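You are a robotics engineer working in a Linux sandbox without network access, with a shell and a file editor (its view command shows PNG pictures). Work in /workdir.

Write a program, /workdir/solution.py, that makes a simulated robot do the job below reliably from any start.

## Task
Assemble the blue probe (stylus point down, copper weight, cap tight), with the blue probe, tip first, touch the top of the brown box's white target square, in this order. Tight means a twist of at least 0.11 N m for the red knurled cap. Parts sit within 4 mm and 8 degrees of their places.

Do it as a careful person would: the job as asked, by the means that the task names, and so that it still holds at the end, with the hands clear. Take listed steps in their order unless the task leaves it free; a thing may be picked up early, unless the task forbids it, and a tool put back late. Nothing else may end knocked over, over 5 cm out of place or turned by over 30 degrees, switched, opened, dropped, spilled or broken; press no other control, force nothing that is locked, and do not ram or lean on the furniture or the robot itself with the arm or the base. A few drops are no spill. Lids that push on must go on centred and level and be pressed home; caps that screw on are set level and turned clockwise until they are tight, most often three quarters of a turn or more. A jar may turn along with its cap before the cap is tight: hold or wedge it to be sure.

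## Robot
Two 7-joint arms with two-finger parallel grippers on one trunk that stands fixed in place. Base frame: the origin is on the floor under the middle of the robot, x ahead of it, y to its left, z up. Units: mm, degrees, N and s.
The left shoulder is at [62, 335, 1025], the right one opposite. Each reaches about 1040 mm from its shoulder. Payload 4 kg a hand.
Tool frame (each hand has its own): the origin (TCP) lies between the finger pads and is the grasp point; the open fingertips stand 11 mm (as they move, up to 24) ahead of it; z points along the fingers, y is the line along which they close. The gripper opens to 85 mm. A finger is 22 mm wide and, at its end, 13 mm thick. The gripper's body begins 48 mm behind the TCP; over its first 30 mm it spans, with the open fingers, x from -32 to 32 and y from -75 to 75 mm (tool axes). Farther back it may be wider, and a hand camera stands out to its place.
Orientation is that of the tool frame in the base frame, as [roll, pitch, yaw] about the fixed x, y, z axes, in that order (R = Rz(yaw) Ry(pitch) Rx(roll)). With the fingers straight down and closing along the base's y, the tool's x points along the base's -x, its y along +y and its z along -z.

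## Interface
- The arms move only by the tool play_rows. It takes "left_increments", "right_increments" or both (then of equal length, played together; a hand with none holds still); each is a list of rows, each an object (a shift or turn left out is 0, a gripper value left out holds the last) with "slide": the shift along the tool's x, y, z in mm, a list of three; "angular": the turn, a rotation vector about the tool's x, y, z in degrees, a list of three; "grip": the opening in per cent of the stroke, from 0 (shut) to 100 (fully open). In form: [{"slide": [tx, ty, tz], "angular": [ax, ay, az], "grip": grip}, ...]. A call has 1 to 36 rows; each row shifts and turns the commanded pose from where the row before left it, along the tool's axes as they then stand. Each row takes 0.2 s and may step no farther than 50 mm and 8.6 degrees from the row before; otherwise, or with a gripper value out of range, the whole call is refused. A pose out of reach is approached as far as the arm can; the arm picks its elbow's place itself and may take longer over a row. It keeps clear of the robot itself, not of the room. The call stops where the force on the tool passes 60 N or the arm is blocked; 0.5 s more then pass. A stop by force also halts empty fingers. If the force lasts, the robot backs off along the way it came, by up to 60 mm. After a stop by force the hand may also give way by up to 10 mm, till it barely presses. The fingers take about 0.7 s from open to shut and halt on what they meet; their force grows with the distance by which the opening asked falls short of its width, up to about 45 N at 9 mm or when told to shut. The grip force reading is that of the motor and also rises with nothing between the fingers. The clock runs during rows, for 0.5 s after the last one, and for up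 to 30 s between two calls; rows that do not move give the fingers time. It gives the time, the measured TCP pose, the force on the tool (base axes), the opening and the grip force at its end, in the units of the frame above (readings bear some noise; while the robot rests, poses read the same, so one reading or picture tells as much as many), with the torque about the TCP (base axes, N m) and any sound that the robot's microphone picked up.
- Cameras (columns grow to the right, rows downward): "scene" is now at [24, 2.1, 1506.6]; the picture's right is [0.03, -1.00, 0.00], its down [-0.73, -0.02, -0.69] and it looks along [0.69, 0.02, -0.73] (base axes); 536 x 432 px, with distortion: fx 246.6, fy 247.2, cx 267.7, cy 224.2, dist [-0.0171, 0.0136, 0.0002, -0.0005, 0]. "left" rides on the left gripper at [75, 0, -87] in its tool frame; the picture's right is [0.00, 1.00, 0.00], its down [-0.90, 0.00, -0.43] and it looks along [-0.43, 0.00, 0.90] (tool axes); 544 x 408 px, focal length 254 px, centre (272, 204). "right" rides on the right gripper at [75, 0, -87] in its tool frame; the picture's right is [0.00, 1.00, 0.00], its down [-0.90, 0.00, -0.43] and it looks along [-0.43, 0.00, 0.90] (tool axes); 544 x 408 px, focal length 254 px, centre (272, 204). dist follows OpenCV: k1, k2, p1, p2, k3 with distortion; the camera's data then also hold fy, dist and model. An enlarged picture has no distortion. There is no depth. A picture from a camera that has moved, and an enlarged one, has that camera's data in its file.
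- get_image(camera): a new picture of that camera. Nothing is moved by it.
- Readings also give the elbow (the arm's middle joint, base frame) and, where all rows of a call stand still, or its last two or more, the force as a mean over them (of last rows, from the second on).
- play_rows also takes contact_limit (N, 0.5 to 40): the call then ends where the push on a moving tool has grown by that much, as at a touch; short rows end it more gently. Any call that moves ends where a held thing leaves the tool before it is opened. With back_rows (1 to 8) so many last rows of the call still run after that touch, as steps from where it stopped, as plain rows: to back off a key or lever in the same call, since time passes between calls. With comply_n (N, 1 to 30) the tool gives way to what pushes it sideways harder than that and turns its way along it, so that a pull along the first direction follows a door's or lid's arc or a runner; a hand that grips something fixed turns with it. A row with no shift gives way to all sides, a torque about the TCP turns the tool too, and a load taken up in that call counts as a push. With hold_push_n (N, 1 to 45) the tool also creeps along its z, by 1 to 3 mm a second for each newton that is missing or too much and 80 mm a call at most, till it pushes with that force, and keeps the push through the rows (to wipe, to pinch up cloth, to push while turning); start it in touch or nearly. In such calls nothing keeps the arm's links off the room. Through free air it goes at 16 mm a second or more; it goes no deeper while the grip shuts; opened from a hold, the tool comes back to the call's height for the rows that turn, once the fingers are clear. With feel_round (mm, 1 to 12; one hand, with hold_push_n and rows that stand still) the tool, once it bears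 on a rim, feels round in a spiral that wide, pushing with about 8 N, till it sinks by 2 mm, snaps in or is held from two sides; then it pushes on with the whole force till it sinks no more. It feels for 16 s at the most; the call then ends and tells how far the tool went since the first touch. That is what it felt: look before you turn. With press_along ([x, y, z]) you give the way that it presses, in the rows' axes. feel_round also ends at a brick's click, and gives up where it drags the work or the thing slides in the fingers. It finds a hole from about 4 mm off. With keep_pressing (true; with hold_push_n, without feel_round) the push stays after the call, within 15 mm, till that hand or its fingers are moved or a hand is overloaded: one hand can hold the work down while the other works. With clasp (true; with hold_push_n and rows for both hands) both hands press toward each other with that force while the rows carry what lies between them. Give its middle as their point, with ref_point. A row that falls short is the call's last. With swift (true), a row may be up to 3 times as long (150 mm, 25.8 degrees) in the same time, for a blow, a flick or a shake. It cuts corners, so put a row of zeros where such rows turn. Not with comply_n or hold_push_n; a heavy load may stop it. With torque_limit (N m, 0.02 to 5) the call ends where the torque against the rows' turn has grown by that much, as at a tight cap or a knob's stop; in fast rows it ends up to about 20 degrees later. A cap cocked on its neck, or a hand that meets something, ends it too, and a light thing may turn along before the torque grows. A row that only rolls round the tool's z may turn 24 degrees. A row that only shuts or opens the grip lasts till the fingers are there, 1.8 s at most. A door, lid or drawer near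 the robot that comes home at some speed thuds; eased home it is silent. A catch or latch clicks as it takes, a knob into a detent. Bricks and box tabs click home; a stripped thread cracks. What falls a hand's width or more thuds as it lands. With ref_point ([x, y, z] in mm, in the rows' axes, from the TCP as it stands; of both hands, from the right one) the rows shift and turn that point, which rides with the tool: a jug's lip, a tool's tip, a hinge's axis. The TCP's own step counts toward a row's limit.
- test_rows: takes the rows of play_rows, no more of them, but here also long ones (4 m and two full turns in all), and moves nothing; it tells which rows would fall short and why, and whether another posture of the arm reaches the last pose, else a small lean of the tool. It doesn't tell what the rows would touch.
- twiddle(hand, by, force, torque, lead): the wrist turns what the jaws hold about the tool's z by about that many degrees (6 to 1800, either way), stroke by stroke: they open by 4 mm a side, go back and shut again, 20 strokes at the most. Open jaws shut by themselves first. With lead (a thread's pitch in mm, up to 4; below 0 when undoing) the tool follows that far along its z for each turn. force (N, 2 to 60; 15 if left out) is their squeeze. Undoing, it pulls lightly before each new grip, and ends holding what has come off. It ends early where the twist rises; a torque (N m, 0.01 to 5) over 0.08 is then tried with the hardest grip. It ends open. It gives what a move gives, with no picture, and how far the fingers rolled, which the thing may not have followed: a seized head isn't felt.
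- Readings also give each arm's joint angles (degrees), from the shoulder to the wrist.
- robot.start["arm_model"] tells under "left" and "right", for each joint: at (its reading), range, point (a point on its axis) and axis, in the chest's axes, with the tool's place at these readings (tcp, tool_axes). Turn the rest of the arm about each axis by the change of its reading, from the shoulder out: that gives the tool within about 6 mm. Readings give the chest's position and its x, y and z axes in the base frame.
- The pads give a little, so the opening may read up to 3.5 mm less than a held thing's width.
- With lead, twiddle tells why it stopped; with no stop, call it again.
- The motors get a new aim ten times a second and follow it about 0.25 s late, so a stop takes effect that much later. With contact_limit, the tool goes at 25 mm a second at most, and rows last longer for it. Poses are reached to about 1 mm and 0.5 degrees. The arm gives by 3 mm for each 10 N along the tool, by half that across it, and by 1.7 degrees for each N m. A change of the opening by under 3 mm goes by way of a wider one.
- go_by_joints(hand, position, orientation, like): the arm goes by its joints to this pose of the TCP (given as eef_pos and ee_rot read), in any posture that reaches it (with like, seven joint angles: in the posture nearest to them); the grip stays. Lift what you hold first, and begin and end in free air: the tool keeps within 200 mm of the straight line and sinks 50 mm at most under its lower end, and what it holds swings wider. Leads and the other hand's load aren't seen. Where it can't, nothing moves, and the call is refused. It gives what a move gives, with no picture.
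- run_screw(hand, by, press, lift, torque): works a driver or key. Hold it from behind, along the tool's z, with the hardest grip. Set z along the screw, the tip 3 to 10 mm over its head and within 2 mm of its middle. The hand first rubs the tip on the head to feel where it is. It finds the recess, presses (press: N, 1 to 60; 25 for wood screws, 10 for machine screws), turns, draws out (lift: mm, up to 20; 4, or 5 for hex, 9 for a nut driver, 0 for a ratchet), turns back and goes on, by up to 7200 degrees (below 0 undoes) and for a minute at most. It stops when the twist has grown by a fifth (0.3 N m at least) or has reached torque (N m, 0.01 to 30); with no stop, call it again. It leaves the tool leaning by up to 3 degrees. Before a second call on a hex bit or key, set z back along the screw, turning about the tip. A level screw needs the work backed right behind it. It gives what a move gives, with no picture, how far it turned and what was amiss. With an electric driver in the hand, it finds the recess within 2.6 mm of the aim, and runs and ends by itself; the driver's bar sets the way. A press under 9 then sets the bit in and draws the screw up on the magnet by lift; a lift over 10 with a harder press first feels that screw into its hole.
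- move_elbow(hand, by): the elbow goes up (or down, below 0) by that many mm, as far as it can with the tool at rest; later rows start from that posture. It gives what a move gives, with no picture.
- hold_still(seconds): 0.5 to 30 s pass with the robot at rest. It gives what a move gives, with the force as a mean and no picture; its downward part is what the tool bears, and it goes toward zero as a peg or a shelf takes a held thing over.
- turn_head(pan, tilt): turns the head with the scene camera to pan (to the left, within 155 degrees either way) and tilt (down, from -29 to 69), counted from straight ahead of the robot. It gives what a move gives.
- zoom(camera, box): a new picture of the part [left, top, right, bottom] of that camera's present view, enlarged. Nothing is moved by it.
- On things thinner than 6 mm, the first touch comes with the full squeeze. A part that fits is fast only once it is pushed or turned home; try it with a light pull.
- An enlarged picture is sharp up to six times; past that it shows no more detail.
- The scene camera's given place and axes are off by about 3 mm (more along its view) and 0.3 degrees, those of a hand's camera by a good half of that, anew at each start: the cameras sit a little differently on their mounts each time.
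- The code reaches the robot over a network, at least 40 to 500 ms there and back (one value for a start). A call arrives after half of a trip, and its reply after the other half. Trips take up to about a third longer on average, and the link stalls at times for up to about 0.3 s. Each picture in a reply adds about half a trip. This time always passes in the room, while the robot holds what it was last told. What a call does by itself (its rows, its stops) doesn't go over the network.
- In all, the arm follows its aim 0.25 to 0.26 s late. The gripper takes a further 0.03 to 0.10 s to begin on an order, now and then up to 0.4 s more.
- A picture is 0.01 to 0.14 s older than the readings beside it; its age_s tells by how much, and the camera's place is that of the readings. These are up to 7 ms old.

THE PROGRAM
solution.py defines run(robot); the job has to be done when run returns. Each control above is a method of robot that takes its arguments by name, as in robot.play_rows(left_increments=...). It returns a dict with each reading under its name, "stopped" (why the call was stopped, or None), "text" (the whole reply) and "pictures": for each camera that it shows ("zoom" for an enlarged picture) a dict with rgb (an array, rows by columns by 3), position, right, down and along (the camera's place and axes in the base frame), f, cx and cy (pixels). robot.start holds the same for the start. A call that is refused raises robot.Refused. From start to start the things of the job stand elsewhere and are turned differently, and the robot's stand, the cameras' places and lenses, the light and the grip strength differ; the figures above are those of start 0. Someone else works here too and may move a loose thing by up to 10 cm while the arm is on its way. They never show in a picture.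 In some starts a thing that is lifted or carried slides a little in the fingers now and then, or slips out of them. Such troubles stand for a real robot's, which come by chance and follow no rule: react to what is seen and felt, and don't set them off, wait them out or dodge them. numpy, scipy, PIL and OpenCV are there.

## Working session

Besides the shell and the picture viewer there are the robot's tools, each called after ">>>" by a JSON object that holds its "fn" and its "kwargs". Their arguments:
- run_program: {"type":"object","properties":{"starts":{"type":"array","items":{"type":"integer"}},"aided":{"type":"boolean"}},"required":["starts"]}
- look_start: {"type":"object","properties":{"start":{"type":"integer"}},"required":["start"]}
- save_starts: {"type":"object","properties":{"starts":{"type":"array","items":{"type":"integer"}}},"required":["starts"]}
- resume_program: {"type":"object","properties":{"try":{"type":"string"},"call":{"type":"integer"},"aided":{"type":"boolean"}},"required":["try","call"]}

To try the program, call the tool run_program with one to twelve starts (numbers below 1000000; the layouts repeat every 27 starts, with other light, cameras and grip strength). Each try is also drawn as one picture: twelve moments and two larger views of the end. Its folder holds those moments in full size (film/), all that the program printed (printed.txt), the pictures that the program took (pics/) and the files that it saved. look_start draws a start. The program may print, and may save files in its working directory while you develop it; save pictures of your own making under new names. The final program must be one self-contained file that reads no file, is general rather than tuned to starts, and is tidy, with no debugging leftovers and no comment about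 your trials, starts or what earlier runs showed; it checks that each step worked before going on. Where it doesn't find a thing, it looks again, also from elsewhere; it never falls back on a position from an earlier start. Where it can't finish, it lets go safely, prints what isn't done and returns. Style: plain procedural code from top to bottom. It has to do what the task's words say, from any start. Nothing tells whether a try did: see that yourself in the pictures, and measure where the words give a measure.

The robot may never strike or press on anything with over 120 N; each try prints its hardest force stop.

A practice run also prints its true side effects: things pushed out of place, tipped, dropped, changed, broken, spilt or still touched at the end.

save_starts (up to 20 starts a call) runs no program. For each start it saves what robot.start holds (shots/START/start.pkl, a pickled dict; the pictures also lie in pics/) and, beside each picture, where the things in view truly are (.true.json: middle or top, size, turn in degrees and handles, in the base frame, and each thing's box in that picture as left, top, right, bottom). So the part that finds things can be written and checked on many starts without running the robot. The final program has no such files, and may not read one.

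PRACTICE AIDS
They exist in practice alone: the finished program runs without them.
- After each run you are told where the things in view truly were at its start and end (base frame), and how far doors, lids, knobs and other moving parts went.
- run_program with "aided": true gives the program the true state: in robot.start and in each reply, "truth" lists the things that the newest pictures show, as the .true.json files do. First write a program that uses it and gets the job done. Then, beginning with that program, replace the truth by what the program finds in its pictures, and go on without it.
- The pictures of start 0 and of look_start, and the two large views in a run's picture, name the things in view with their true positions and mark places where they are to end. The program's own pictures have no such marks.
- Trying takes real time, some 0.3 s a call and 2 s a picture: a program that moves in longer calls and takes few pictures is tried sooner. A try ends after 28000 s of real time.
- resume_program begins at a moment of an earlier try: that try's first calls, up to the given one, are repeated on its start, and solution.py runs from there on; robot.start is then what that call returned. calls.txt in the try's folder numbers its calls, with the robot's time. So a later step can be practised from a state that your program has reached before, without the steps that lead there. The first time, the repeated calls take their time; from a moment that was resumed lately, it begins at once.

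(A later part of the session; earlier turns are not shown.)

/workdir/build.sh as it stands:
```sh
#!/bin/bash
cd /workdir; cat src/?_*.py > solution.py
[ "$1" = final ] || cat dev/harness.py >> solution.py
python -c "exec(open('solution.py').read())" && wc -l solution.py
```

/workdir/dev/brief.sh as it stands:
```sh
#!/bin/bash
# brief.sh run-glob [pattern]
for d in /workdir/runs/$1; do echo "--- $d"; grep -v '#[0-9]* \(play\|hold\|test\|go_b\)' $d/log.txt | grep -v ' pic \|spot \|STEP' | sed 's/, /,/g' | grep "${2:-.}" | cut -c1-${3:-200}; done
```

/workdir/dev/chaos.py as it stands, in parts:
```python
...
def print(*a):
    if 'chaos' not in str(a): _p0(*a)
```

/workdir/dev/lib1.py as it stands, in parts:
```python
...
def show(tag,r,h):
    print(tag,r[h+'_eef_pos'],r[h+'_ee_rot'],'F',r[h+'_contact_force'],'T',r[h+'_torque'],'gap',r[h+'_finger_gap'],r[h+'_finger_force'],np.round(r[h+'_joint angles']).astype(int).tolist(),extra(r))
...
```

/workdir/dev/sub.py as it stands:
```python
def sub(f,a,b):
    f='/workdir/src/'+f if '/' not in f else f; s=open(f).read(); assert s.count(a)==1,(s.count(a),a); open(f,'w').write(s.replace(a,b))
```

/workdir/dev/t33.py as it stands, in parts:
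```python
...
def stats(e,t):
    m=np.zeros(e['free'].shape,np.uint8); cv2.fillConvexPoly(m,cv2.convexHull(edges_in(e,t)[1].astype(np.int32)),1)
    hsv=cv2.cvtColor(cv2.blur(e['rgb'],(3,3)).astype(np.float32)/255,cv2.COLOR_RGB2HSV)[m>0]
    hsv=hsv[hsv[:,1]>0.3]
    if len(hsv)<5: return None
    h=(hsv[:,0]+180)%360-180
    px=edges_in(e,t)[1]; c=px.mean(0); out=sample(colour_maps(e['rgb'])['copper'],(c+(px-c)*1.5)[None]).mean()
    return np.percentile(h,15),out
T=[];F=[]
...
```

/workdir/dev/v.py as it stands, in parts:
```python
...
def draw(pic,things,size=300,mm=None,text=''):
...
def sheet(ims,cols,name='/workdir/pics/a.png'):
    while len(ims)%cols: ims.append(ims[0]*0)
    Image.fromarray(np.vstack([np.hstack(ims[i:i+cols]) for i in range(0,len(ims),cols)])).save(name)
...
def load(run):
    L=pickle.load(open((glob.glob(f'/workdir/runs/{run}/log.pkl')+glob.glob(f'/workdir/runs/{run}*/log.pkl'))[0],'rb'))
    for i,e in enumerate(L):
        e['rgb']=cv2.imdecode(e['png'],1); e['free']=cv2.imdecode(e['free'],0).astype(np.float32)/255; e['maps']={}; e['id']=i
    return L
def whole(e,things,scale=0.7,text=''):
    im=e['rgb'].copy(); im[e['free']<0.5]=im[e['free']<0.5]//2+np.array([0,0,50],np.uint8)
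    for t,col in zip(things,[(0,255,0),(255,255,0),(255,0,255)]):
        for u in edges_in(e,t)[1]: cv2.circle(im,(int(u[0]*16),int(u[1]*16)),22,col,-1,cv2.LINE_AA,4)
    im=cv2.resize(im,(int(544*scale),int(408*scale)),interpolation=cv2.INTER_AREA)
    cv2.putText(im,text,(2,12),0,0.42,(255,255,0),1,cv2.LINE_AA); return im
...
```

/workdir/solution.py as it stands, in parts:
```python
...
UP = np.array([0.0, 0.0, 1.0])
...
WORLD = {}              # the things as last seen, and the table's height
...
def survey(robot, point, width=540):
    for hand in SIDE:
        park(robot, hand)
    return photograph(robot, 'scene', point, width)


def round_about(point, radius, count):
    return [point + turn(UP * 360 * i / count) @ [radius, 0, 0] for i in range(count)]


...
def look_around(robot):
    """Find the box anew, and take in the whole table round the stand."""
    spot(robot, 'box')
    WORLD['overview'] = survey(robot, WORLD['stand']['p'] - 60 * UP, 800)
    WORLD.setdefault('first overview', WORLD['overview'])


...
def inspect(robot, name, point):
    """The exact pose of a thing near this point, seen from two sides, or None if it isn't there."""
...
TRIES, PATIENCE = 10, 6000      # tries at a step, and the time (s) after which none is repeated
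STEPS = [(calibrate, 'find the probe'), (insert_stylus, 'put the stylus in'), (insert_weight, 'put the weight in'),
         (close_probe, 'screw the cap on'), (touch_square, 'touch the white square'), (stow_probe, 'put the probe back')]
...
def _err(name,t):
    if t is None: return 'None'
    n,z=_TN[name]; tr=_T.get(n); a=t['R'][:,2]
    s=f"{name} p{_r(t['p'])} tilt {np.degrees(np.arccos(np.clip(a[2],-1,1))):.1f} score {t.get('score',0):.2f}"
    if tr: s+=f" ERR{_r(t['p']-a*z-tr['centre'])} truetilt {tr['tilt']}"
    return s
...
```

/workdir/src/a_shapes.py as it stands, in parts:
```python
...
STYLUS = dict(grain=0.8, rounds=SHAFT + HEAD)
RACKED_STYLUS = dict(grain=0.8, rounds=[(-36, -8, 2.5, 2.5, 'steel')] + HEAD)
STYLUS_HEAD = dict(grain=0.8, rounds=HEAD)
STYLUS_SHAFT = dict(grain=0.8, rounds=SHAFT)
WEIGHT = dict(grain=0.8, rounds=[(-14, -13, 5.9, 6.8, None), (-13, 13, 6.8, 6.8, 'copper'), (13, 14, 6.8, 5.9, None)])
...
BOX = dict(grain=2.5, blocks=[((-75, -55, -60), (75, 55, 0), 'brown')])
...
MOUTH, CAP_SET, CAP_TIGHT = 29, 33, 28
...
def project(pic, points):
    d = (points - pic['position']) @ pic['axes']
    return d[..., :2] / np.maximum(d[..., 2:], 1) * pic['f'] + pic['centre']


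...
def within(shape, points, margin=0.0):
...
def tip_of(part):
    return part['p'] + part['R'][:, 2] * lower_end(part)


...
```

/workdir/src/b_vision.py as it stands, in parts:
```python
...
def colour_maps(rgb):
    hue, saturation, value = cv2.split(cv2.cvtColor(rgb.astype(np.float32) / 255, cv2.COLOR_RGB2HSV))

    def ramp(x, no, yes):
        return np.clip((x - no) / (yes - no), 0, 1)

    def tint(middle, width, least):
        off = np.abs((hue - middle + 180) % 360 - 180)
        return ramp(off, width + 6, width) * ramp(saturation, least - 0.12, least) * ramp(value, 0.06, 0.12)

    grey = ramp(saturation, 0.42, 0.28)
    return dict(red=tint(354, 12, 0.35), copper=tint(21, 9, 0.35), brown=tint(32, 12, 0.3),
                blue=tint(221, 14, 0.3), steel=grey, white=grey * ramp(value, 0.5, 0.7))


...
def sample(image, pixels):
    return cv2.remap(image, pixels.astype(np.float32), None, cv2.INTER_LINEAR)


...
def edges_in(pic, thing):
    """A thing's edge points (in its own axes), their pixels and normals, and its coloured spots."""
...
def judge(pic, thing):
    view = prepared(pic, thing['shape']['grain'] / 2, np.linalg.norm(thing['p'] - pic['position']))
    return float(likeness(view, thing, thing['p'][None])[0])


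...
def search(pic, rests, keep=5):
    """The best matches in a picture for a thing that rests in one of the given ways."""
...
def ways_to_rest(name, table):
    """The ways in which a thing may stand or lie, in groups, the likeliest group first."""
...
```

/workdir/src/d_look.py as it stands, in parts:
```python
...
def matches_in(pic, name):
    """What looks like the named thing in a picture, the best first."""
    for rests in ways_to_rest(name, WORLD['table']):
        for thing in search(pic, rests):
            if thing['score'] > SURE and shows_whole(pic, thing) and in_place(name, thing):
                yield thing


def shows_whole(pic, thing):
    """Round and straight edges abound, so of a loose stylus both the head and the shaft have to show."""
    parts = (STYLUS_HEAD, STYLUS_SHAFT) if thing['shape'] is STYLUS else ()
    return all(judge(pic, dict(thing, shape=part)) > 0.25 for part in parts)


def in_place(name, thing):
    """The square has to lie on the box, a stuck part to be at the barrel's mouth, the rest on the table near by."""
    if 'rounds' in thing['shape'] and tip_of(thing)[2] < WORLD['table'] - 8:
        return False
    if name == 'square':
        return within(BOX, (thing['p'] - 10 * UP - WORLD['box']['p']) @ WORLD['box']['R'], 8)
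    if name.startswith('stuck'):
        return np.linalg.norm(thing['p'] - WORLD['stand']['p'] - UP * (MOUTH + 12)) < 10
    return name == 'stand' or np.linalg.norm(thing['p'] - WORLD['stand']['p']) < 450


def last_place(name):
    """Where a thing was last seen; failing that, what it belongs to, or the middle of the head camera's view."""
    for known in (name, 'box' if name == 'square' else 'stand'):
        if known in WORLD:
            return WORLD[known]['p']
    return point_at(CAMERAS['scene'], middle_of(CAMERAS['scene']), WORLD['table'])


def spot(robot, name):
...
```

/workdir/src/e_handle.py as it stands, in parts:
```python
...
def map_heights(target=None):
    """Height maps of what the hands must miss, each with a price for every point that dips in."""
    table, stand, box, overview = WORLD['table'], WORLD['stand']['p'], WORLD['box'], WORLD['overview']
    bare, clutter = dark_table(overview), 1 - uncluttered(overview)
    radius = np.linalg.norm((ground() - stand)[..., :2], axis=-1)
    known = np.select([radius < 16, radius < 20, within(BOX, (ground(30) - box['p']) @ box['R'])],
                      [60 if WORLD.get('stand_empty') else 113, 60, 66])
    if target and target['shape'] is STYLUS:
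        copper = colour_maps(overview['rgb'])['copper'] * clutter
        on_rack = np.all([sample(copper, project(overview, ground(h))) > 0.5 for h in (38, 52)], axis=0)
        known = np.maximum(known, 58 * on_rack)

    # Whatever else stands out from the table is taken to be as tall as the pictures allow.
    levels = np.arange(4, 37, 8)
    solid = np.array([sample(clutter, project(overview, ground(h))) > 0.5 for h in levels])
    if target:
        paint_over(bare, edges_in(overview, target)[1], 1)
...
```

```bash
cd /workdir; python - <<'EOF'
exec(open('/workdir/dev/sub.py').read())
sub('b_vision.py',"""    return dict(red=tint(354, 12, 0.35), copper=tint(21, 9, 0.35), brown=tint(32, 12, 0.3),
                blue=tint(221, 14, 0.3), steel=grey, white=grey * ramp(value, 0.5, 0.7))""",
"""    return dict(red=tint(354, 12, 0.35), copper=tint(21, 9, 0.35), deep_copper=tint(16, 6, 0.35),
                brown=tint(32, 12, 0.3), blue=tint(221, 14, 0.3), steel=grey, white=grey * ramp(value, 0.5, 0.7))""")
sub('d_look.py','''def shows_whole(pic, thing):
    """Round and straight edges abound, so of a loose stylus both the head and the shaft have to show."""
    parts = (STYLUS_HEAD, STYLUS_SHAFT) if thing['shape'] is STYLUS else ()
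    return all(judge(pic, dict(thing, shape=part)) > 0.25 for part in parts)
''','''def convincing(pic, thing):
    """Round and straight edges abound, so of a loose stylus both the head and the shaft have to show.
    Cardboard looks like copper in a highlight, so the weight has to show its deeper hue as well."""
    if thing['shape'] is STYLUS:
        return all(judge(pic, dict(thing, shape=part)) > 0.25 for part in (STYLUS_HEAD, STYLUS_SHAFT))
    if thing['shape'] is WEIGHT:
        inside = thing['p'] + np.multiply.outer([0.3, 0.6, 0.85], edges_in(pic, thing)[0] @ thing['R'].T)
        return sample(colour_maps(pic['rgb'])['deep_copper'], project(pic, inside)).mean() > 0.1
    return True
''')
sub('d_look.py',"shows_whole(pic, thing) and in_place","convincing(pic, thing) and in_place")
sub('e_handle.py',"copper = colour_maps(overview['rgb'])['copper'] * clutter","copper = colour_maps(overview['rgb'])['deep_copper']")
sub('/workdir/dev/t33.py',"return np.percentile(h,15),out","""inside = t['p'] + np.multiply.outer([0.3, 0.6, 0.85], edges_in(e, t)[0] @ t['R'].T)
    return np.percentile(h,15),-sample(colour_maps(e['rgb'])['deep_copper'], project(e, inside)).mean()""")
EOF
python dev/t33.py | cut -c1-330 | sed -n '2p;4,12p'; grep -H " inspect .* cap p" runs/02*/log.txt runs/01[4-9]*/log.txt | grep "score 0.[45]" | cut -c1-170; python - <<'EOF'
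import json,glob
N={}
for f in glob.glob('/workdir/shots/*/pics/*scene*.true.json'):
    d=json.load(open(f)); d=d if isinstance(d,list) else d.get('things',d)
    for t in d: N.setdefault(t['name'],[t.get('size'),0]); N[t['name']][1]+=1
for k,v in N.items(): print(k,v)
EOF
```

```text
true by out [(17.0, -0.28, 0.79, 'l', '020_start14', 19), (16.1, -0.31, 0.76, 'l', '020_start14', 20), (17.8, -0.31, 0.73, 'r', '026_start28', 22), (17.0, -0.35, 0.85, 'l', '024_start4', 43), (16.4, -0.37, 0.6, 'r', '020_start10', 49), (17.0, -0.39, 0.87, 'l', '022_start20', 19)]
25 false
(16.6, -0.59, 0.37, 'r', '026_start37', 21)
(17.8, -0.87, 0.47, 'r', '026_start49', 51)
(18.5, -0.65, 0.56, 's', '024_start4', 48)
(29.5, -0.0, 0.43, 'r', '026_start49', 40)
(29.5, -0.0, 0.46, 'r', '026_start49', 28)
(30.0, -0.02, 0.5, 'l', '026_start49', 45)
(30.0, -0.0, 0.4, 'r', '026_start49', 35)
(30.5, -0.0, 0.39, 'r', '026_start49', 47)
runs/024_start21/log.txt: 789.3 inspect [636.0, -14.0, 922.0] cap p[706.3, -46.8, 816.4] tilt 90.7 score 0.41 ERR[0.3, 0.2, 1.4] truetilt 87
runs/015_start5/log.txt: 584.3 inspect [560.0, 40.0, 921.0] cap p[581.2, 148.1, 810.3] tilt 0.7 score 0.49 ERR[-0.8, 1.1, -5.7] truetilt 86
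runs/015_start5/log.txt: 603.2 inspect [560.0, 40.0, 921.0] cap p[581.5, 147.9, 810.4] tilt 0.5 score 0.49 ERR[-0.5, 0.9, -5.6] truetilt 86
runs/015_start5/log.txt: 658.2 inspect [560.0, 40.0, 921.0] cap p[581.2, 148.0, 810.2] tilt 0.7 score 0.48 ERR[-0.8, 1.0, -5.8] truetilt 86
runs/015_start5/log.txt: 722.5 inspect [560.0, 40.0, 921.0] cap p[581.3, 147.9, 810.4] tilt 0.7 score 0.47 ERR[-0.7, 0.9, -5.6] truetilt 86
runs/015_start5/log.txt: 775.0 inspect [560.0, 40.0, 921.0] cap p[581.4, 147.1, 814.7] tilt 0.3 score 0.46 ERR[-0.6, 0.1, -1.3] truetilt 86
runs/015_start5/log.txt: 839.0 inspect [560.0, 40.0, 921.0] cap p[581.1, 147.9, 810.3] tilt 0.7 score 0.48 ERR[-0.9, 0.9, -5.7] truetilt 86
steel stylus [[14.0, 14.0, 70.0], 40]
copper weight [[14.0, 14.0, 28.0], 40]
red knurled cap [[31.0, 31.0, 19.0], 40]
blue probe [[26.0, 26.0, 78.0], 40]
white target square [[25.0, 25.0, 5.0], 40]
red test square [[40.0, 40.0, 12.0], 17]
grey stylus rack [[100.0, 44.0, 36.0], 35]
grey sample tray [[170.0, 150.0, 20.0], 17]
green target square [[25.0, 25.0, 5.0], 29]
blue target square [[25.0, 25.0, 5.0], 27]
brown test box [[150.0, 110.0, 60.0], 24]
green test triangle [[52.0, 45.0, 14.0], 18]
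blue test disc [[44.0, 44.0, 14.0], 14]
brass test cylinder [[25.0, 25.0, 40.0], 14]
aluminium gauge cube [[30.0, 30.0, 30.0], 12]
white reset button [None, 4]
black stop button [None, 3]
green start button [None, 1]
```

```bash
cd /workdir; ./build.sh; cat >> solution.py <<'EOF'

def _decoys(robot):
    look_around(robot)
    st=WORLD['stand']['p']
    for q in round_about(st-60*UP,300,4): survey(robot,q,800)
    for name,decoy in (('cap','red test square'),('weight','brass test cylinder'),('weight','brown test box'),('probe','blue test disc'),('probe','blue target square'),('stylus','aluminium gauge cube'),('stylus','grey sample tray'),('stylus','brown test box')):
        if decoy not in _T: print('no',decoy); continue
        t=inspect(robot,name,np.array(_T[decoy]['centre'],float))
        print(name,'at',decoy,_err(name,t))
STEPS[1:]=[(_decoys,'decoys')]; TRIES=1
EOF
python -c "exec(open('solution.py').read())"
```

```text
1622 solution.py
```

>>> {"fn": "run_program", "kwargs": {"starts": [49,28], "aided": true}}

```text
start 49: the program ran to its end; ended at 431 s after 128 calls; force stops 0; side effects: none; picture: runs/027_start49/film.png
truly, at the start (base frame, mm): steel stylus middle [496.0, -37.0, 839.0], turned -140.0 degrees; copper weight middle [369.0, -101.0, 807.0], turned -73.0 degrees; red knurled cap middle [574.0, -7.0, 809.0], turned 147.0 degrees; blue probe middle [566.0, 57.0, 879.0], turned -135.0 degrees; white target square middle [742.0, 156.0, 862.0], turned 83.0 degrees; grey stylus rack middle [475.0, -55.0, 818.0], turned -140.0 degrees; red test square middle [499.0, -293.0, 809.0], turned -37.0 degrees
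truly, at the end (base frame, mm): steel stylus middle [496.0, -37.0, 839.0], turned -140.0 degrees; copper weight middle [369.0, -101.0, 807.0], turned -73.0 degrees; red knurled cap middle [574.0, -7.0, 809.0], turned 147.0 degrees; blue probe middle [566.0, 57.0, 879.0], turned -135.0 degrees; white target square middle [742.0, 156.0, 862.0], turned 83.0 degrees
truly, parts that move: blue camera button slides from 0 (shut) to 4 (open) mm: -0 at the start, -0 to -0 on the way, -0 at the end; white reset button slides from 0 (shut) to 4 (open) mm: -0 at the start, -0 to -0 on the way, -0 at the end; black stop button slides from 0 (shut) to 4 (open) mm: -0 at the start, -0 to -0 on the way, -0 at the end; green start button slides from 0 (shut) to 4 (open) mm: -0 at the start, -0 to -0 on the way, -0 at the end; red emergency stop slides from 0 (shut) to 7 (open) mm: 0 at the start, 0 to 0 on the way, 0 at the end; black direction switch turns from 0 (shut) to 90 (open) degrees: 90 at the start, 90 to 90 on the way, 90 at the end; red power switch turns from 0 (shut) to 90 (open) degrees: 90 at the start, 90 to 90 on the way, 90 at the end
131s cap at red test square None
142s weight at brass test cylinder None
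166s weight at brown test box None
200s probe at blue test disc None
233s probe at blue target square None
284s stylus at aluminium gauge cube None
350s stylus at grey sample tray None
405s stylus at brown test box None
430s Done: the probe is assembled, has touched the white square and stands in its holder.
128 calls 32 pics real 682s cpu 200s

start 28: the program ran to its end; ended at 466 s after 128 calls; force stops 0; side effects: none; picture: runs/027_start28/film.png
truly, at the start (base frame, mm): steel stylus middle [547.0, 30.0, 839.0], turned -119.0 degrees; copper weight middle [521.0, -16.0, 844.0], turned -119.0 degrees; red knurled cap middle [758.0, 77.0, 809.0], turned 33.0 degrees; blue probe middle [636.0, 57.0, 879.0], turned -135.0 degrees; white target square middle [727.0, 188.0, 866.0], turned -140.0 degrees; grey stylus rack middle [534.0, 7.0, 818.0], turned -119.0 degrees; red test square middle [569.0, -293.0, 809.0], turned -37.0 degrees; grey sample tray middle [619.0, -300.0, 810.0], turned -45.0 degrees; green test triangle middle [682.0, -134.0, 807.0], turned -25.0 degrees; blue test disc middle [668.0, -307.0, 810.0], turned -45.0 degrees; aluminium gauge cube middle [743.0, -233.0, 815.0], turned -57.0 degrees; brass test cylinder middle [764.0, -155.0, 820.0], turned -45.0 degrees
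truly, at the end (base frame, mm): steel stylus middle [547.0, 30.0, 839.0], turned -119.0 degrees; copper weight middle [521.0, -16.0, 844.0], turned -119.0 degrees; red knurled cap middle [758.0, 77.0, 809.0], turned 33.0 degrees; blue probe middle [636.0, 57.0, 879.0], turned -135.0 degrees; white target square middle [727.0, 188.0, 866.0], turned -140.0 degrees
truly, parts that move: blue camera button slides from 0 (shut) to 4 (open) mm: -0 at the start, -0 to -0 on the way, -0 at the end; white reset button slides from 0 (shut) to 4 (open) mm: -0 at the start, -0 to -0 on the way, -0 at the end; black stop button slides from 0 (shut) to 4 (open) mm: -0 at the start, -0 to -0 on the way, -0 at the end; green start button slides from 0 (shut) to 4 (open) mm: -0 at the start, -0 to -0 on the way, -0 at the end; red emergency stop slides from 0 (shut) to 7 (open) mm: 0 at the start, 0 to 0 on the way, 0 at the end; black direction switch turns from 0 (shut) to 90 (open) degrees: 90 at the start, 90 to 90 on the way, 90 at the end; red power switch turns from 0 (shut) to 90 (open) degrees: 90 at the start, 90 to 90 on the way, 90 at the end
82s cap at red test square None
94s weight at brass test cylinder None
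113s weight at brown test box None
144s probe at blue test disc None
176s probe at blue target square None
322s stylus at aluminium gauge cube None
384s stylus at grey sample tray None
442s stylus at brown test box None
466s Done: the probe is assembled, has touched the white square and stands in its holder.
128 calls 32 pics real 791s cpu 284s
```

```bash
cd /workdir; cat > dev/t34.py <<'EOF'
exec(open('/workdir/dev/v.py').read())
for f in ('c_motion','d_look','e_handle'): exec(open(f'/workdir/src/{f}.py').read())
ims=[]
for run in ('027_start49','027_start28'):
    L=load(run); S=[e for e in L if e['camera']=='scene'][-4:]
    print({k:(v['centre'] if 'centre' in v else v) for k,v in L[-1]['truth'].items() if 'stop' in k or 'power' in k})
    for e in S:
        WORLD.update(e['world']); M=[m for g in ways_to_rest('cap',800) for m in search(e,g,12) if m['score']>0.3]
        c=np.array(e['truth']['red knurled cap']['centre']); F=[m for m in M if np.linalg.norm(project(e,m['p'])-project(e,c))>12]
        print(run,e['id'],[(np.round(m['p']).tolist(),round(m['score'],2)) for m in F[:3]])
        ims.append(whole(e,F[:3],0.7))
sheet(ims,4)
EOF
python dev/t34.py
```

```text
{'black stop button': [686.0, -389.0, 877.0], 'red emergency stop': [677.0, -486.0, 895.0], 'red power switch': [827.0, -339.0, 880.0]}
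027_start49 9 []
027_start49 10 []
027_start49 11 [([424.0, -240.0, 920.0], 0.49)]
027_start49 12 [([899.0, -368.0, 816.0], 0.63), ([899.0, -368.0, 816.0], 0.62), ([898.0, -367.0, 816.0], 0.56)]
{'black stop button': [757.0, -389.0, 877.0], 'red emergency stop': [748.0, -485.0, 895.0], 'red power switch': [898.0, -339.0, 880.0]}
027_start28 9 [([758.0, 88.0, 824.0], 0.44), ([756.0, 88.0, 826.0], 0.36), ([1321.0, -272.0, 825.0], 0.31)]
027_start28 10 []
027_start28 11 [([487.0, -245.0, 920.0], 0.49), ([556.0, -297.0, 816.0], 0.45), ([525.0, -267.0, 870.0], 0.42)]
027_start28 12 [([980.0, -369.0, 816.0], 0.59), ([980.0, -365.0, 816.0], 0.57), ([906.0, -338.0, 870.0], 0.56)]
```

View /workdir/pics/a.png

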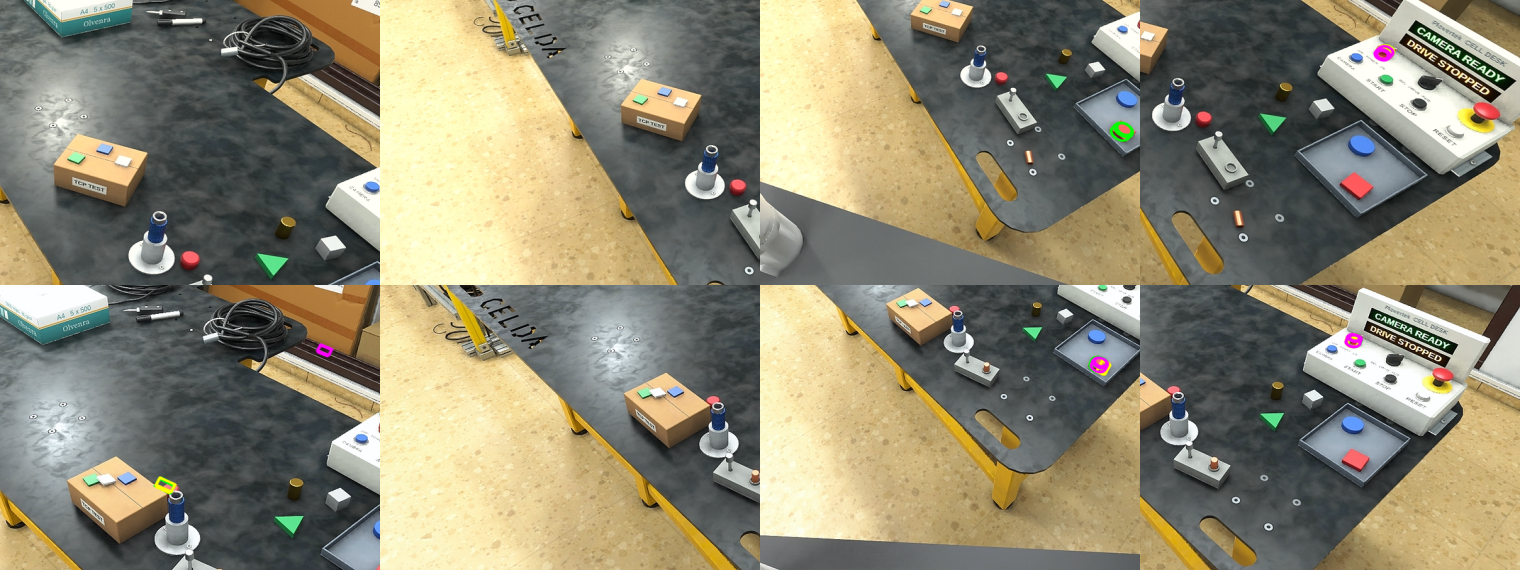

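```bash
cd /workdir; python - <<'EOF'
exec(open('/workdir/dev/sub.py').read())
s=open('/workdir/src/d_look.py').read()
a=s.index('def in_place('); b=s.index('def last_place(')
s=s[:a]+'''def in_place(name, thing):
    """Whether a thing can be where it seems to be: the square on the box, a stuck part at the barrel's
    mouth, the rest on the table near by. Something red that is high up elsewhere is a knob, not the cap."""
    if name == 'stand':
        return True
    offset = thing['p'] - WORLD['stand']['p']
    if name == 'box':
        return np.linalg.norm(offset) < 450
    if name.startswith('stuck'):
        return np.linalg.norm(offset - UP * (MOUTH + 12)) < 10
    on_box = within(BOX, (thing['p'] - 10 * UP - WORLD['box']['p']) @ WORLD['box']['R'], 8)
    if name == 'square':
        return on_box
    if name == 'cap' and thing['p'][2] > WORLD['table'] + 55:
        return on_box or np.linalg.norm(offset[:2]) < 45
    return np.linalg.norm(offset) < 450 and tip_of(thing)[2] > WORLD['table'] - 8


'''+s[b:]
open('/workdir/src/d_look.py','w').write(s)
EOF
dev/brief.sh '026_start28' . 200; dev/brief.sh '026_start37' 'grip\|plan_\|cap_on\|twid' 170;  dev/brief.sh '026_start52' 'grip\|plan_\|cap_on\|twid' 170; awk 'length>120' src/*.py | wc -l
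```

```text
--- /workdir/runs/026_start28
  60.1 calib stand p[636.3,56.9,888.7] tilt 0.0 score 0.83 ERR[0.3,-0.1,0.7] truetilt 0 {'scene': [5.05,-4.76,3.61,0.0,0.0,0.0],'right': [-1.31,-1.14,1.48,0.01,-0.01,-0.0],'left': [0.12,-0.04,-1.47,0.
  67.3 uppermost nothing
  88.0 inspect [548.0,31.0,867.0] stylus p[547.4,31.5,866.7] tilt 2.9 score 0.58 ERR[-0.3,0.4,0.7] truetilt 2
  88.0 plan_grasp 0.0 left [542.8,35.4,888.2] z [0.26,-0.22,-0.94] x [0.72,-0.6,0.34] 32
 103.5 lifted [-1.3,-0.0,20.6] 20.1 true_inhand[-1.8,0.5,21.5]
 131.3 grip [-1.5,0.0,20.6] 20.2 true_inhand[-1.9,-0.1,21.2] stylus p[636.3,57.0,1010.8] tilt 0.5 score 0.48 ERR[0.1,-0.2,0.8] truetilt 1
 155.8 uppermost stylus
 157.1 uppermost stylus
 176.8 inspect [544.0,-17.0,815.0] weight p[520.9,-15.5,843.7] tilt 0.4 score 0.73 ERR[-0.1,0.5,-0.3] truetilt 0
 176.8 plan_grasp 0.1 left [517.0,-11.0,866.3] z [0.22,-0.26,-0.94] x [0.6,-0.72,0.34] 32
 201.9 lifted [-2.3,0.0,24.1] 20.0 true_inhand[-2.1,0.0,24.0]
 223.6 grip [-2.3,0.1,24.2] 20.2 true_inhand[-2.2,0.5,24.2] weight p[637.0,56.5,965.9] tilt 0.3 score 0.62 ERR[-0.0,0.5,-0.1] truetilt 0
 246.2 uppermost weight
 269.6 inspect [749.0,81.0,840.0] cap p[758.0,77.3,810.1] tilt 0.2 score 0.92 ERR[0.0,0.3,1.1] truetilt 0
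 269.6 plan_grasp 1.5 left [756.4,78.6,828.3] z [0.13,-0.11,-0.98] x [0.75,-0.63,0.17] 49
 298.2 lifted [-1.2,-0.0,18.3] 10.2 true_inhand[-1.6,0.1,18.9]
 326.6 grip [-1.2,-0.0,18.3] 10.3 true_inhand[-1.5,-0.2,18.4] cap p[636.2,57.8,960.2] tilt 0.2 score 0.62 ERR[0.2,-0.2,0.2] truetilt 0
 346.2 inspect [636.0,57.0,922.0] cap p[635.7,57.2,919.5] tilt 1.4 score 0.81 ERR[-0.3,-0.8,-0.5] truetilt 0
 346.2 cap_on [-0.6,0.2,30.8]
 443.6    #208 twid l [636.6,56.8,936.6] [-180.0,1.0,160.0] F[-0.3,-0.4,0.7] gap 45.9 j[12,54,-37,47,29,84,160] ['fingers rolled: 890.0','strokes: 6']
 480.5    #209 twid l [635.9,56.3,936.6] [180.0,-1.0,-37.0] F[-0.6,0.4,0.6] gap 46.6 j[23,50,-4,48,3,80,10] ['fingers rolled: 193.0','strokes: 4','stopped: the twist at the wrist rose to the torque as
 512.8 inspect [636.0,57.0,922.0] cap p[635.9,56.1,915.6] tilt 1.3 score 0.81 ERR[-0.1,0.1,-0.4] truetilt 0
 512.8 cap_on [-0.3,-0.8,26.9]
 531.7 inspect [727.0,188.0,867.0] square p[726.7,188.1,867.2] tilt 7.0 score 0.87 ERR[-0.5,0.2,-1.3] truetilt 14
 550.5 inspect [636.0,57.0,922.0] cap p[636.0,56.3,915.9] tilt 1.8 score 0.82 ERR[-0.0,0.3,-0.1] truetilt 0
 550.5 cap_on [-0.3,-0.6,27.2]
 550.5 plan_grasp 1.8 right [626.8,48.6,891.5] z [0.76,0.64,-0.09] x [0.07,0.06,1.0] 44
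 573.8 lifted [-1.6,-0.0,12.9] 84.8 true_inhand[-1.3,-0.4,13.1]
 605.2 grip [-1.5,-0.0,12.9] 85.0 true_inhand[-1.2,-0.2,12.8] probe p[727.1,187.9,1027.7] tilt 0.2 score 0.69 ERR[0.1,-0.1,-0.3] truetilt 0
 650.4 grip [-1.5,-0.0,12.9] 85.0 true_inhand[-1.2,0.2,12.8] probe p[635.9,58.3,1026.7] tilt 0.2 score 0.75 ERR[-0.1,0.2,-0.3] truetilt 0
 697.7 inspect [636.0,57.0,922.0] cap p[636.0,57.2,915.7] tilt 1.9 score 0.83 ERR[0.0,0.2,-0.3] truetilt 0
 697.7 cap_on [-0.3,0.3,27.0]
 704.1 PRINT Done: the probe is assembled,has touched the white square and stands in its holder.
--- /workdir/runs/026_start37
  98.9 plan_grasp 0.0 left [709.7,-47.6,887.7] z [0.3,-0.17,-0.94] x [0.81,-0.47,0.34] 32
 153.7 grip [-2.8,-0.1,23.2] 19.0 true_inhand[-2.7,0.2,24.0] stylus p[650.5,70.2,1012.6] tilt 0.6 score 0.58 ERR[-0.3,0.3,0.6] truetilt 1
 192.6 plan_grasp 2.5 right [729.0,-143.0,825.7] z [0.06,0.16,-0.99] x [-0.35,-0.92,-0.17] 32
 192.6 plan_shift 0.1 right [734.4,-128.7,825.9] z [0.12,0.32,-0.94] x [0.34,0.88,0.34] 32.0
 259.6 grip [-9.4,-0.0,20.5] 80.2 true_inhand[-9.6,0.4,20.4] weight p[650.8,68.3,978.2] tilt 0.3 score 0.84 ERR[-0.2,0.3,0.2] truetilt 180
 308.8 plan_grasp 0.0 left [576.1,23.7,827.8] z [0.17,-0.03,-0.98] x [0.97,-0.17,0.17] 49
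 364.0 grip [-0.2,-0.0,18.0] 10.3 true_inhand[-0.8,-0.1,17.6] cap p[650.6,69.7,958.8] tilt 0.2 score 0.67 ERR[0.6,-0.3,-0.2] truetilt 0
 386.7 cap_on [-0.9,0.5,31.9]
 484.6    #213 twid l [651.1,71.0,936.0] [-180.0,0.0,160.0] F[0.4,0.5,0.5] gap 46.0 j[12,56,-36,43,29,86,163] ['fingers rolled: 900.0','strokes: 6']
 522.3    #214 twid l [650.8,70.1,935.4] [179.0,-0.0,-34.0] F[0.9,-0.9,0.3] gap 46.5 j[21,52,-4,44,3,82,9] ['fingers rolled: 182.0','strokes: 4','stopped: the twist at th
 556.0 cap_on [-0.9,-0.1,26.8]
 586.0 cap_on [-0.7,-0.2,27.9]
 586.0 plan_grasp 1.6 right [640.8,62.6,891.6] z [0.76,0.64,-0.09] x [0.07,0.06,1.0] 44
 637.5 grip [-1.2,-0.1,12.5] 84.9 true_inhand[-1.4,-0.5,12.4] probe p[523.4,257.0,1026.2] tilt 0.3 score 0.64 ERR[0.5,0.0,0.2] truetilt 0
 685.1 grip [-1.2,-0.1,12.5] 85.0 true_inhand[-1.1,-0.1,11.7] probe p[650.6,70.6,1027.8] tilt 0.3 score 0.78 ERR[0.6,0.6,-0.2] truetilt 0
 724.6 cap_on [0.3,-0.2,27.7]
--- /workdir/runs/026_start52
 135.1 plan_grasp 0.0 right [565.9,-79.3,887.9] z [0.3,0.17,-0.94] x [0.81,0.47,0.34] 32
 174.5 grip [-1.2,0.0,21.6] 21.4 true_inhand[-1.0,0.4,21.8] stylus p[559.4,39.9,1011.0] tilt 0.3 score 0.40 ERR[-0.5,-0.1,0.0] truetilt 2
 222.1 plan_grasp 0.0 right [569.4,-131.8,866.9] z [0.32,0.12,-0.94] x [0.88,0.32,0.34] 32
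 263.9 grip [-2.1,-0.0,22.8] 20.4 true_inhand[-2.2,-0.2,23.5] weight p[559.1,39.8,963.7] tilt 0.1 score 0.68 ERR[0.1,-0.2,0.7] truetilt 0
 307.2 plan_grasp 0.0 right [471.5,-34.2,828.0] z [0.09,0.15,-0.98] x [0.49,0.85,0.17] 49
 352.9 grip [-1.6,-0.1,19.3] 10.5 true_inhand[-1.1,0.3,19.2] cap p[559.5,41.6,960.9] tilt 0.1 score 0.65 ERR[-0.5,-0.4,-0.1] truetilt 1
 382.5 cap_on [0.3,0.6,31.8]
 481.6    #208 twid l [560.1,41.1,936.0] [180.0,0.0,140.0] F[-0.2,0.0,-0.3] gap 45.6 j[8,49,-49,65,36,79,167] ['fingers rolled: 910.0','strokes: 6']
 518.3    #209 twid l [559.2,41.0,935.7] [-180.0,0.0,-38.0] F[0.2,-0.4,-0.4] gap 45.6 j[26,41,-6,66,5,72,5] ['fingers rolled: 171.0','strokes: 4','stopped: the twist at t
 552.8 cap_on [-0.4,0.5,27.8]
 582.4 cap_on [-0.4,0.5,27.9]
 582.4 plan_grasp 2.2 right [553.6,30.2,891.9] z [0.5,0.86,-0.09] x [0.04,0.08,1.0] 44
 633.4 grip [-2.5,-0.0,12.0] 85.0 true_inhand[-2.1,0.7,12.2] probe p[617.3,232.3,1027.6] tilt 0.1 score 0.70 ERR[-0.7,0.3,-0.4] truetilt 0
 665.5 grip [-2.6,-0.0,11.9] 85.1 true_inhand[-2.6,0.1,12.4] probe p[559.7,39.6,1026.0] tilt 0.3 score 0.64 ERR[-0.4,-0.4,0.0] truetilt 0
 705.4 cap_on [-0.2,0.5,28.0]
12
```

```bash
cd /workdir; dev/brief.sh '026_start52' . 170 | head -8; awk 'length>120 {print FILENAME": "FNR": "$0}' src/*.py; grep -n "RACKED\|stuck" src/*.py | cut -c1-140
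```

```text
--- /workdir/runs/026_start52
  61.6 calib stand p[560.0,40.1,888.4] tilt 0.0 score 0.87 ERR[-0.0,0.1,0.4] truetilt 0 {'scene': [-5.11,-2.32,1.5,0.0,0.0,0.0],'right': [0.1,-0.7,-0.95,-0.03,-0.02,0.0],
  77.7 uppermost nothing
 135.1 inspect [571.0,-76.0,866.0] stylus p[571.1,-76.3,866.3] tilt 1.6 score 0.65 ERR[-0.7,0.4,0.4] truetilt 2
 135.1 plan_grasp 0.0 right [565.9,-79.3,887.9] z [0.3,0.17,-0.94] x [0.81,0.47,0.34] 32
 153.8 lifted [-1.1,0.0,21.7] 21.5 true_inhand[-1.2,1.0,21.5]
 174.5 grip [-1.2,0.0,21.6] 21.4 true_inhand[-1.0,0.4,21.8] stylus p[559.4,39.9,1011.0] tilt 0.3 score 0.40 ERR[-0.5,-0.1,0.0] truetilt 2
 200.1 uppermost stylus
src/b_vision.py: 41:         rgb, free = (cv2.resize(pic[k], None, fx=scale, fy=scale, interpolation=cv2.INTER_AREA) for k in ('rgb', 'free'))
src/b_vision.py: 99:     offset = steps[best] + (steps[1] - steps[0]) * np.clip((after - before) / (4 * at - 2 * (before + after) + 1e-6), -1, 1)
src/b_vision.py: 114:                 (((project(pic, thing['p'] + points @ thing['R'].T) - pic['centre']) / pic['f'] - found) * normals).sum(axis=1)
src/b_vision.py: 142:         view = prepared(pic, shape['grain'] * 1.3, np.linalg.norm(point_at(pic, middle_of(pic), height) - pic['position']))
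src/c_motion.py: 70:     shoulder = 90 - np.degrees(np.arcsin(way[2] / span) + np.arccos((upper ** 2 + span ** 2 - fore ** 2) / (2 * upper * span)))
src/e_handle.py: 92:         strain += sum(4 for h, q, Q in WORLD['failed'] if h == hand and np.linalg.norm(p - q) < 15 and np.trace(R.T @ Q) > 2.8)
src/e_handle.py: 150:     holds = [(thing['p'] + axis * along, heading, 2 * radius) for along in dict(weight=(-10, 0, 10), probe=(-24, -12, 0)).get(name, [0])]
src/e_handle.py: 152:         holds += [(thing['p'] + np.cross(axis, UP) * aside, heading + 90, -2 * lower_end(thing)) for aside in (-6, 0, 6)]
src/e_handle.py: 356:         return dict(moved, score=max(scores), merit=np.mean(scores) + bonus - change - 0.005 * np.sum((x / spread) ** 2))
src/f_job.py: 16:         return sample(rgb, project(pic, np.array([round_about(mouth - UP * depth, r, 36) for r in radii]))).astype(float)
src/f_job.py: 94:     READINGS.update(robot.twiddle(hand=hand, by=by, force=25, torque=0.2 if by > 0 else 0.4, lead=float(np.copysign(1.5, by))))
src/f_job.py: 186:          (close_probe, 'screw the cap on'), (touch_square, 'touch the white square'), (stow_probe, 'put the probe back')]
src/a_shapes.py:20:RACKED_STYLUS = dict(grain=0.8, rounds=[(-36, -8, 2.5, 2.5, 'steel')] + HEAD)
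src/b_vision.py:182:        return [rests(RACKED_STYLUS, [66], [0], 0, 4), level(STYLUS, 7.5, range(0, 360, 6), 83, 4),
src/b_vision.py:184:    if name == 'stuck stylus':
src/b_vision.py:186:    if name == 'stuck weight':
src/d_look.py:146:    """Whether a thing can be where it seems to be: the square on the box, a stuck part at the barrel's
src/d_look.py:153:    if name.startswith('stuck'):
src/f_job.py:6:    """What shows in the barrel from straight above: 'nothing', the 'stylus', the 'weight', or a 'stuck' part."""
src/f_job.py:18:    # A dark gap runs all round a part that has sunk in; one that is stuck in the mouth covers it.
src/f_job.py:21:        return 'stuck'
src/f_job.py:34:    stuck = uppermost == 'stuck' and inspect(robot, 'stuck ' + name, goal)
src/f_job.py:35:    hand = pick_up(robot, name, stuck or locate(robot, name), goal)
```

View /workdir/runs/026_start28/film.png

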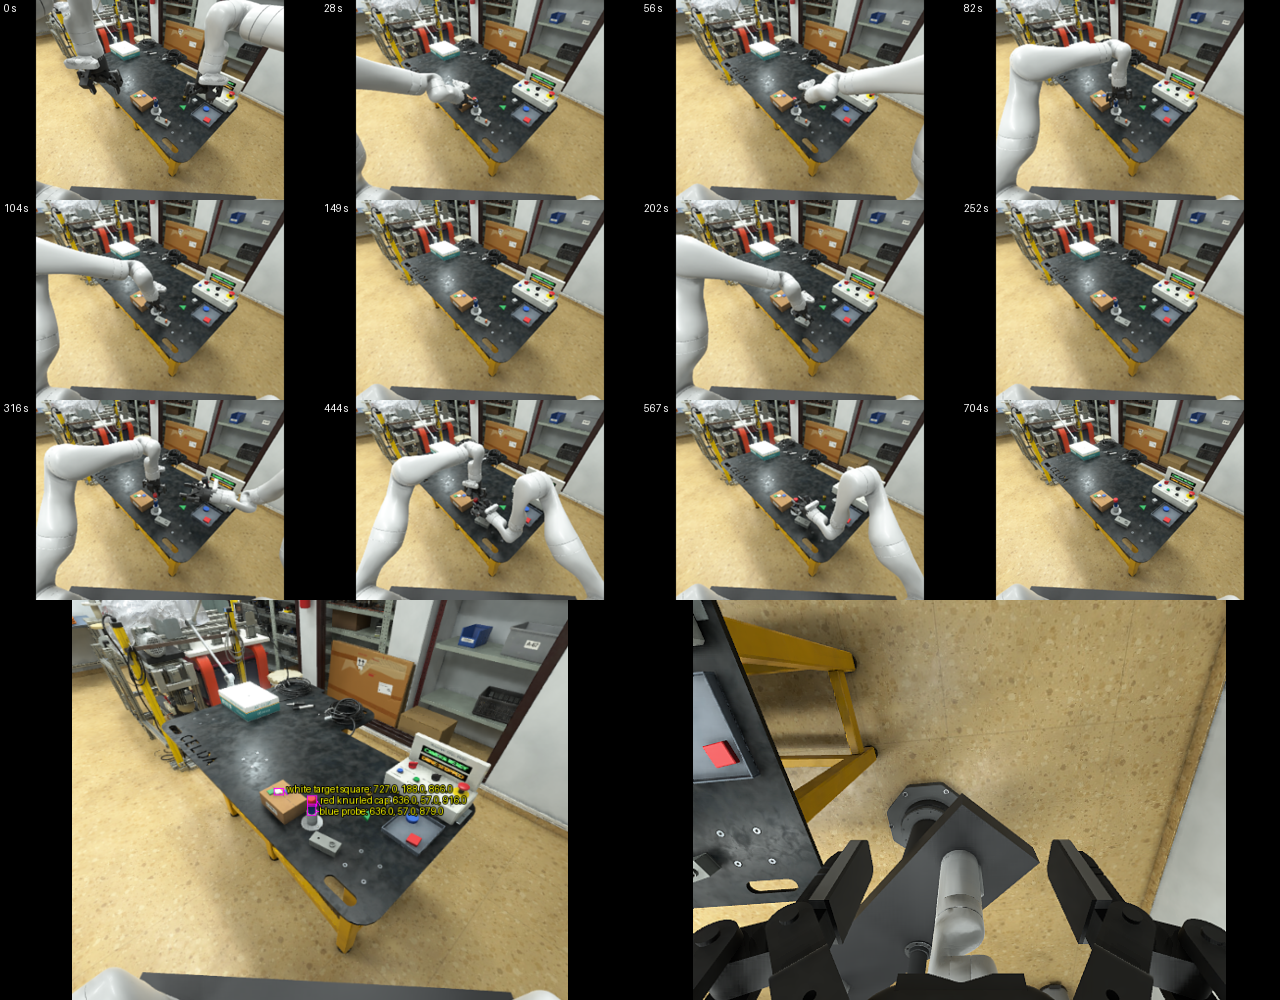

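```bash
cd /workdir; cat > dev/t35.py <<'EOF'
exec(open('/workdir/dev/v.py').read())
for f in ('c_motion','d_look','e_handle'): exec(open(f'/workdir/src/{f}.py').read())
ims=[]
for run in sorted(glob.glob('/workdir/runs/02[0-6]*/log.pkl')):
    run=run.split('/')[-2]; L=load(run); out=[]
    for e in L:
        if 'insert_stylus' not in e['by']: continue
        if e['by'][0]=='take': break
        if 'locate' not in e['by']: continue
        WORLD.update(e['world']); c=np.array(e['truth']['steel stylus']['centre'])+UP*27
        M=search(e,ways_to_rest('stylus',WORLD['table'])[0])
        T=[m for m in M if np.linalg.norm(m['p']-c)<6]; F=[m for m in M if np.linalg.norm(m['p']-c)>=6]
        s=T[0]['score'] if T else 0
        out.append(f"{e['camera'][0]} {s:.2f}/{F[0]['score'] if F else 0:.2f}")
        if s<0.5: ims.append(draw(e,[dict(shape=RACKED_STYLUS,p=c,R=np.eye(3))]+T[:1],300,70,f"{run} {e['id']} {s:.2f}"))
    print(run,' '.join(out))
sheet(ims,4)
EOF
python dev/t35.py
```

```text
020_start10 s 0.68/0.47 r 0.00/0.40 l 0.00/0.31 r 0.68/0.36
020_start14 s 0.74/0.49 r 0.63/0.37 r 0.00/0.41
020_start15 s 0.74/0.51 l 0.68/0.35 l 0.60/0.27
020_start23 s 0.76/0.46 r 0.00/0.35 r 0.66/0.26
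022_start10 s 0.67/0.47 r 0.70/0.41 r 0.00/0.61
022_start16 s 0.75/0.45 r 0.66/0.39 r 0.65/0.33
022_start17 s 0.77/0.51 r 0.68/0.42 r 0.61/0.27
022_start18 s 0.76/0.27 r 0.00/0.38 r 0.64/0.29
022_start19 s 0.78/0.50 l 0.74/0.28 l 0.65/0.28
022_start20 s 0.77/0.47 l 0.68/0.34 l 0.00/0.44
023_start21 
023_start24 s 0.54/0.49 r 0.69/0.40 r 0.67/0.32
023_start25 s 0.75/0.43 r 0.00/0.37 r 0.65/0.31
023_start26 s 0.73/0.40 l 0.67/0.26 l 0.72/0.33
024_start21 s 0.76/0.52 l 0.69/0.34 l 0.65/0.18
024_start4 s 0.75/0.51 l 0.78/0.36 l 0.71/0.24
024_start6 s 0.76/0.61 l 0.00/0.31 l 0.71/0.34
025_start3 s 0.76/0.55 r 0.72/0.37 r 0.63/0.33
025_start6 s 0.75/0.61 l 0.00/0.32 l 0.74/0.34
025_start7 s 0.74/0.39 l 0.71/0.30 l 0.00/0.67
025_start8 s 0.73/0.48 l 0.63/0.31 l 0.00/0.62
026_start28 s 0.60/0.49 l 0.67/0.36 l 0.60/0.26
026_start37 s 0.60/0.33 r 0.68/0.39 r 0.74/0.58
026_start49 s 0.78/0.72 r 0.65/0.32 r 0.69/0.27
026_start52 s 0.77/0.46 r 0.00/0.37 r 0.66/0.38 r 0.69/0.32
```

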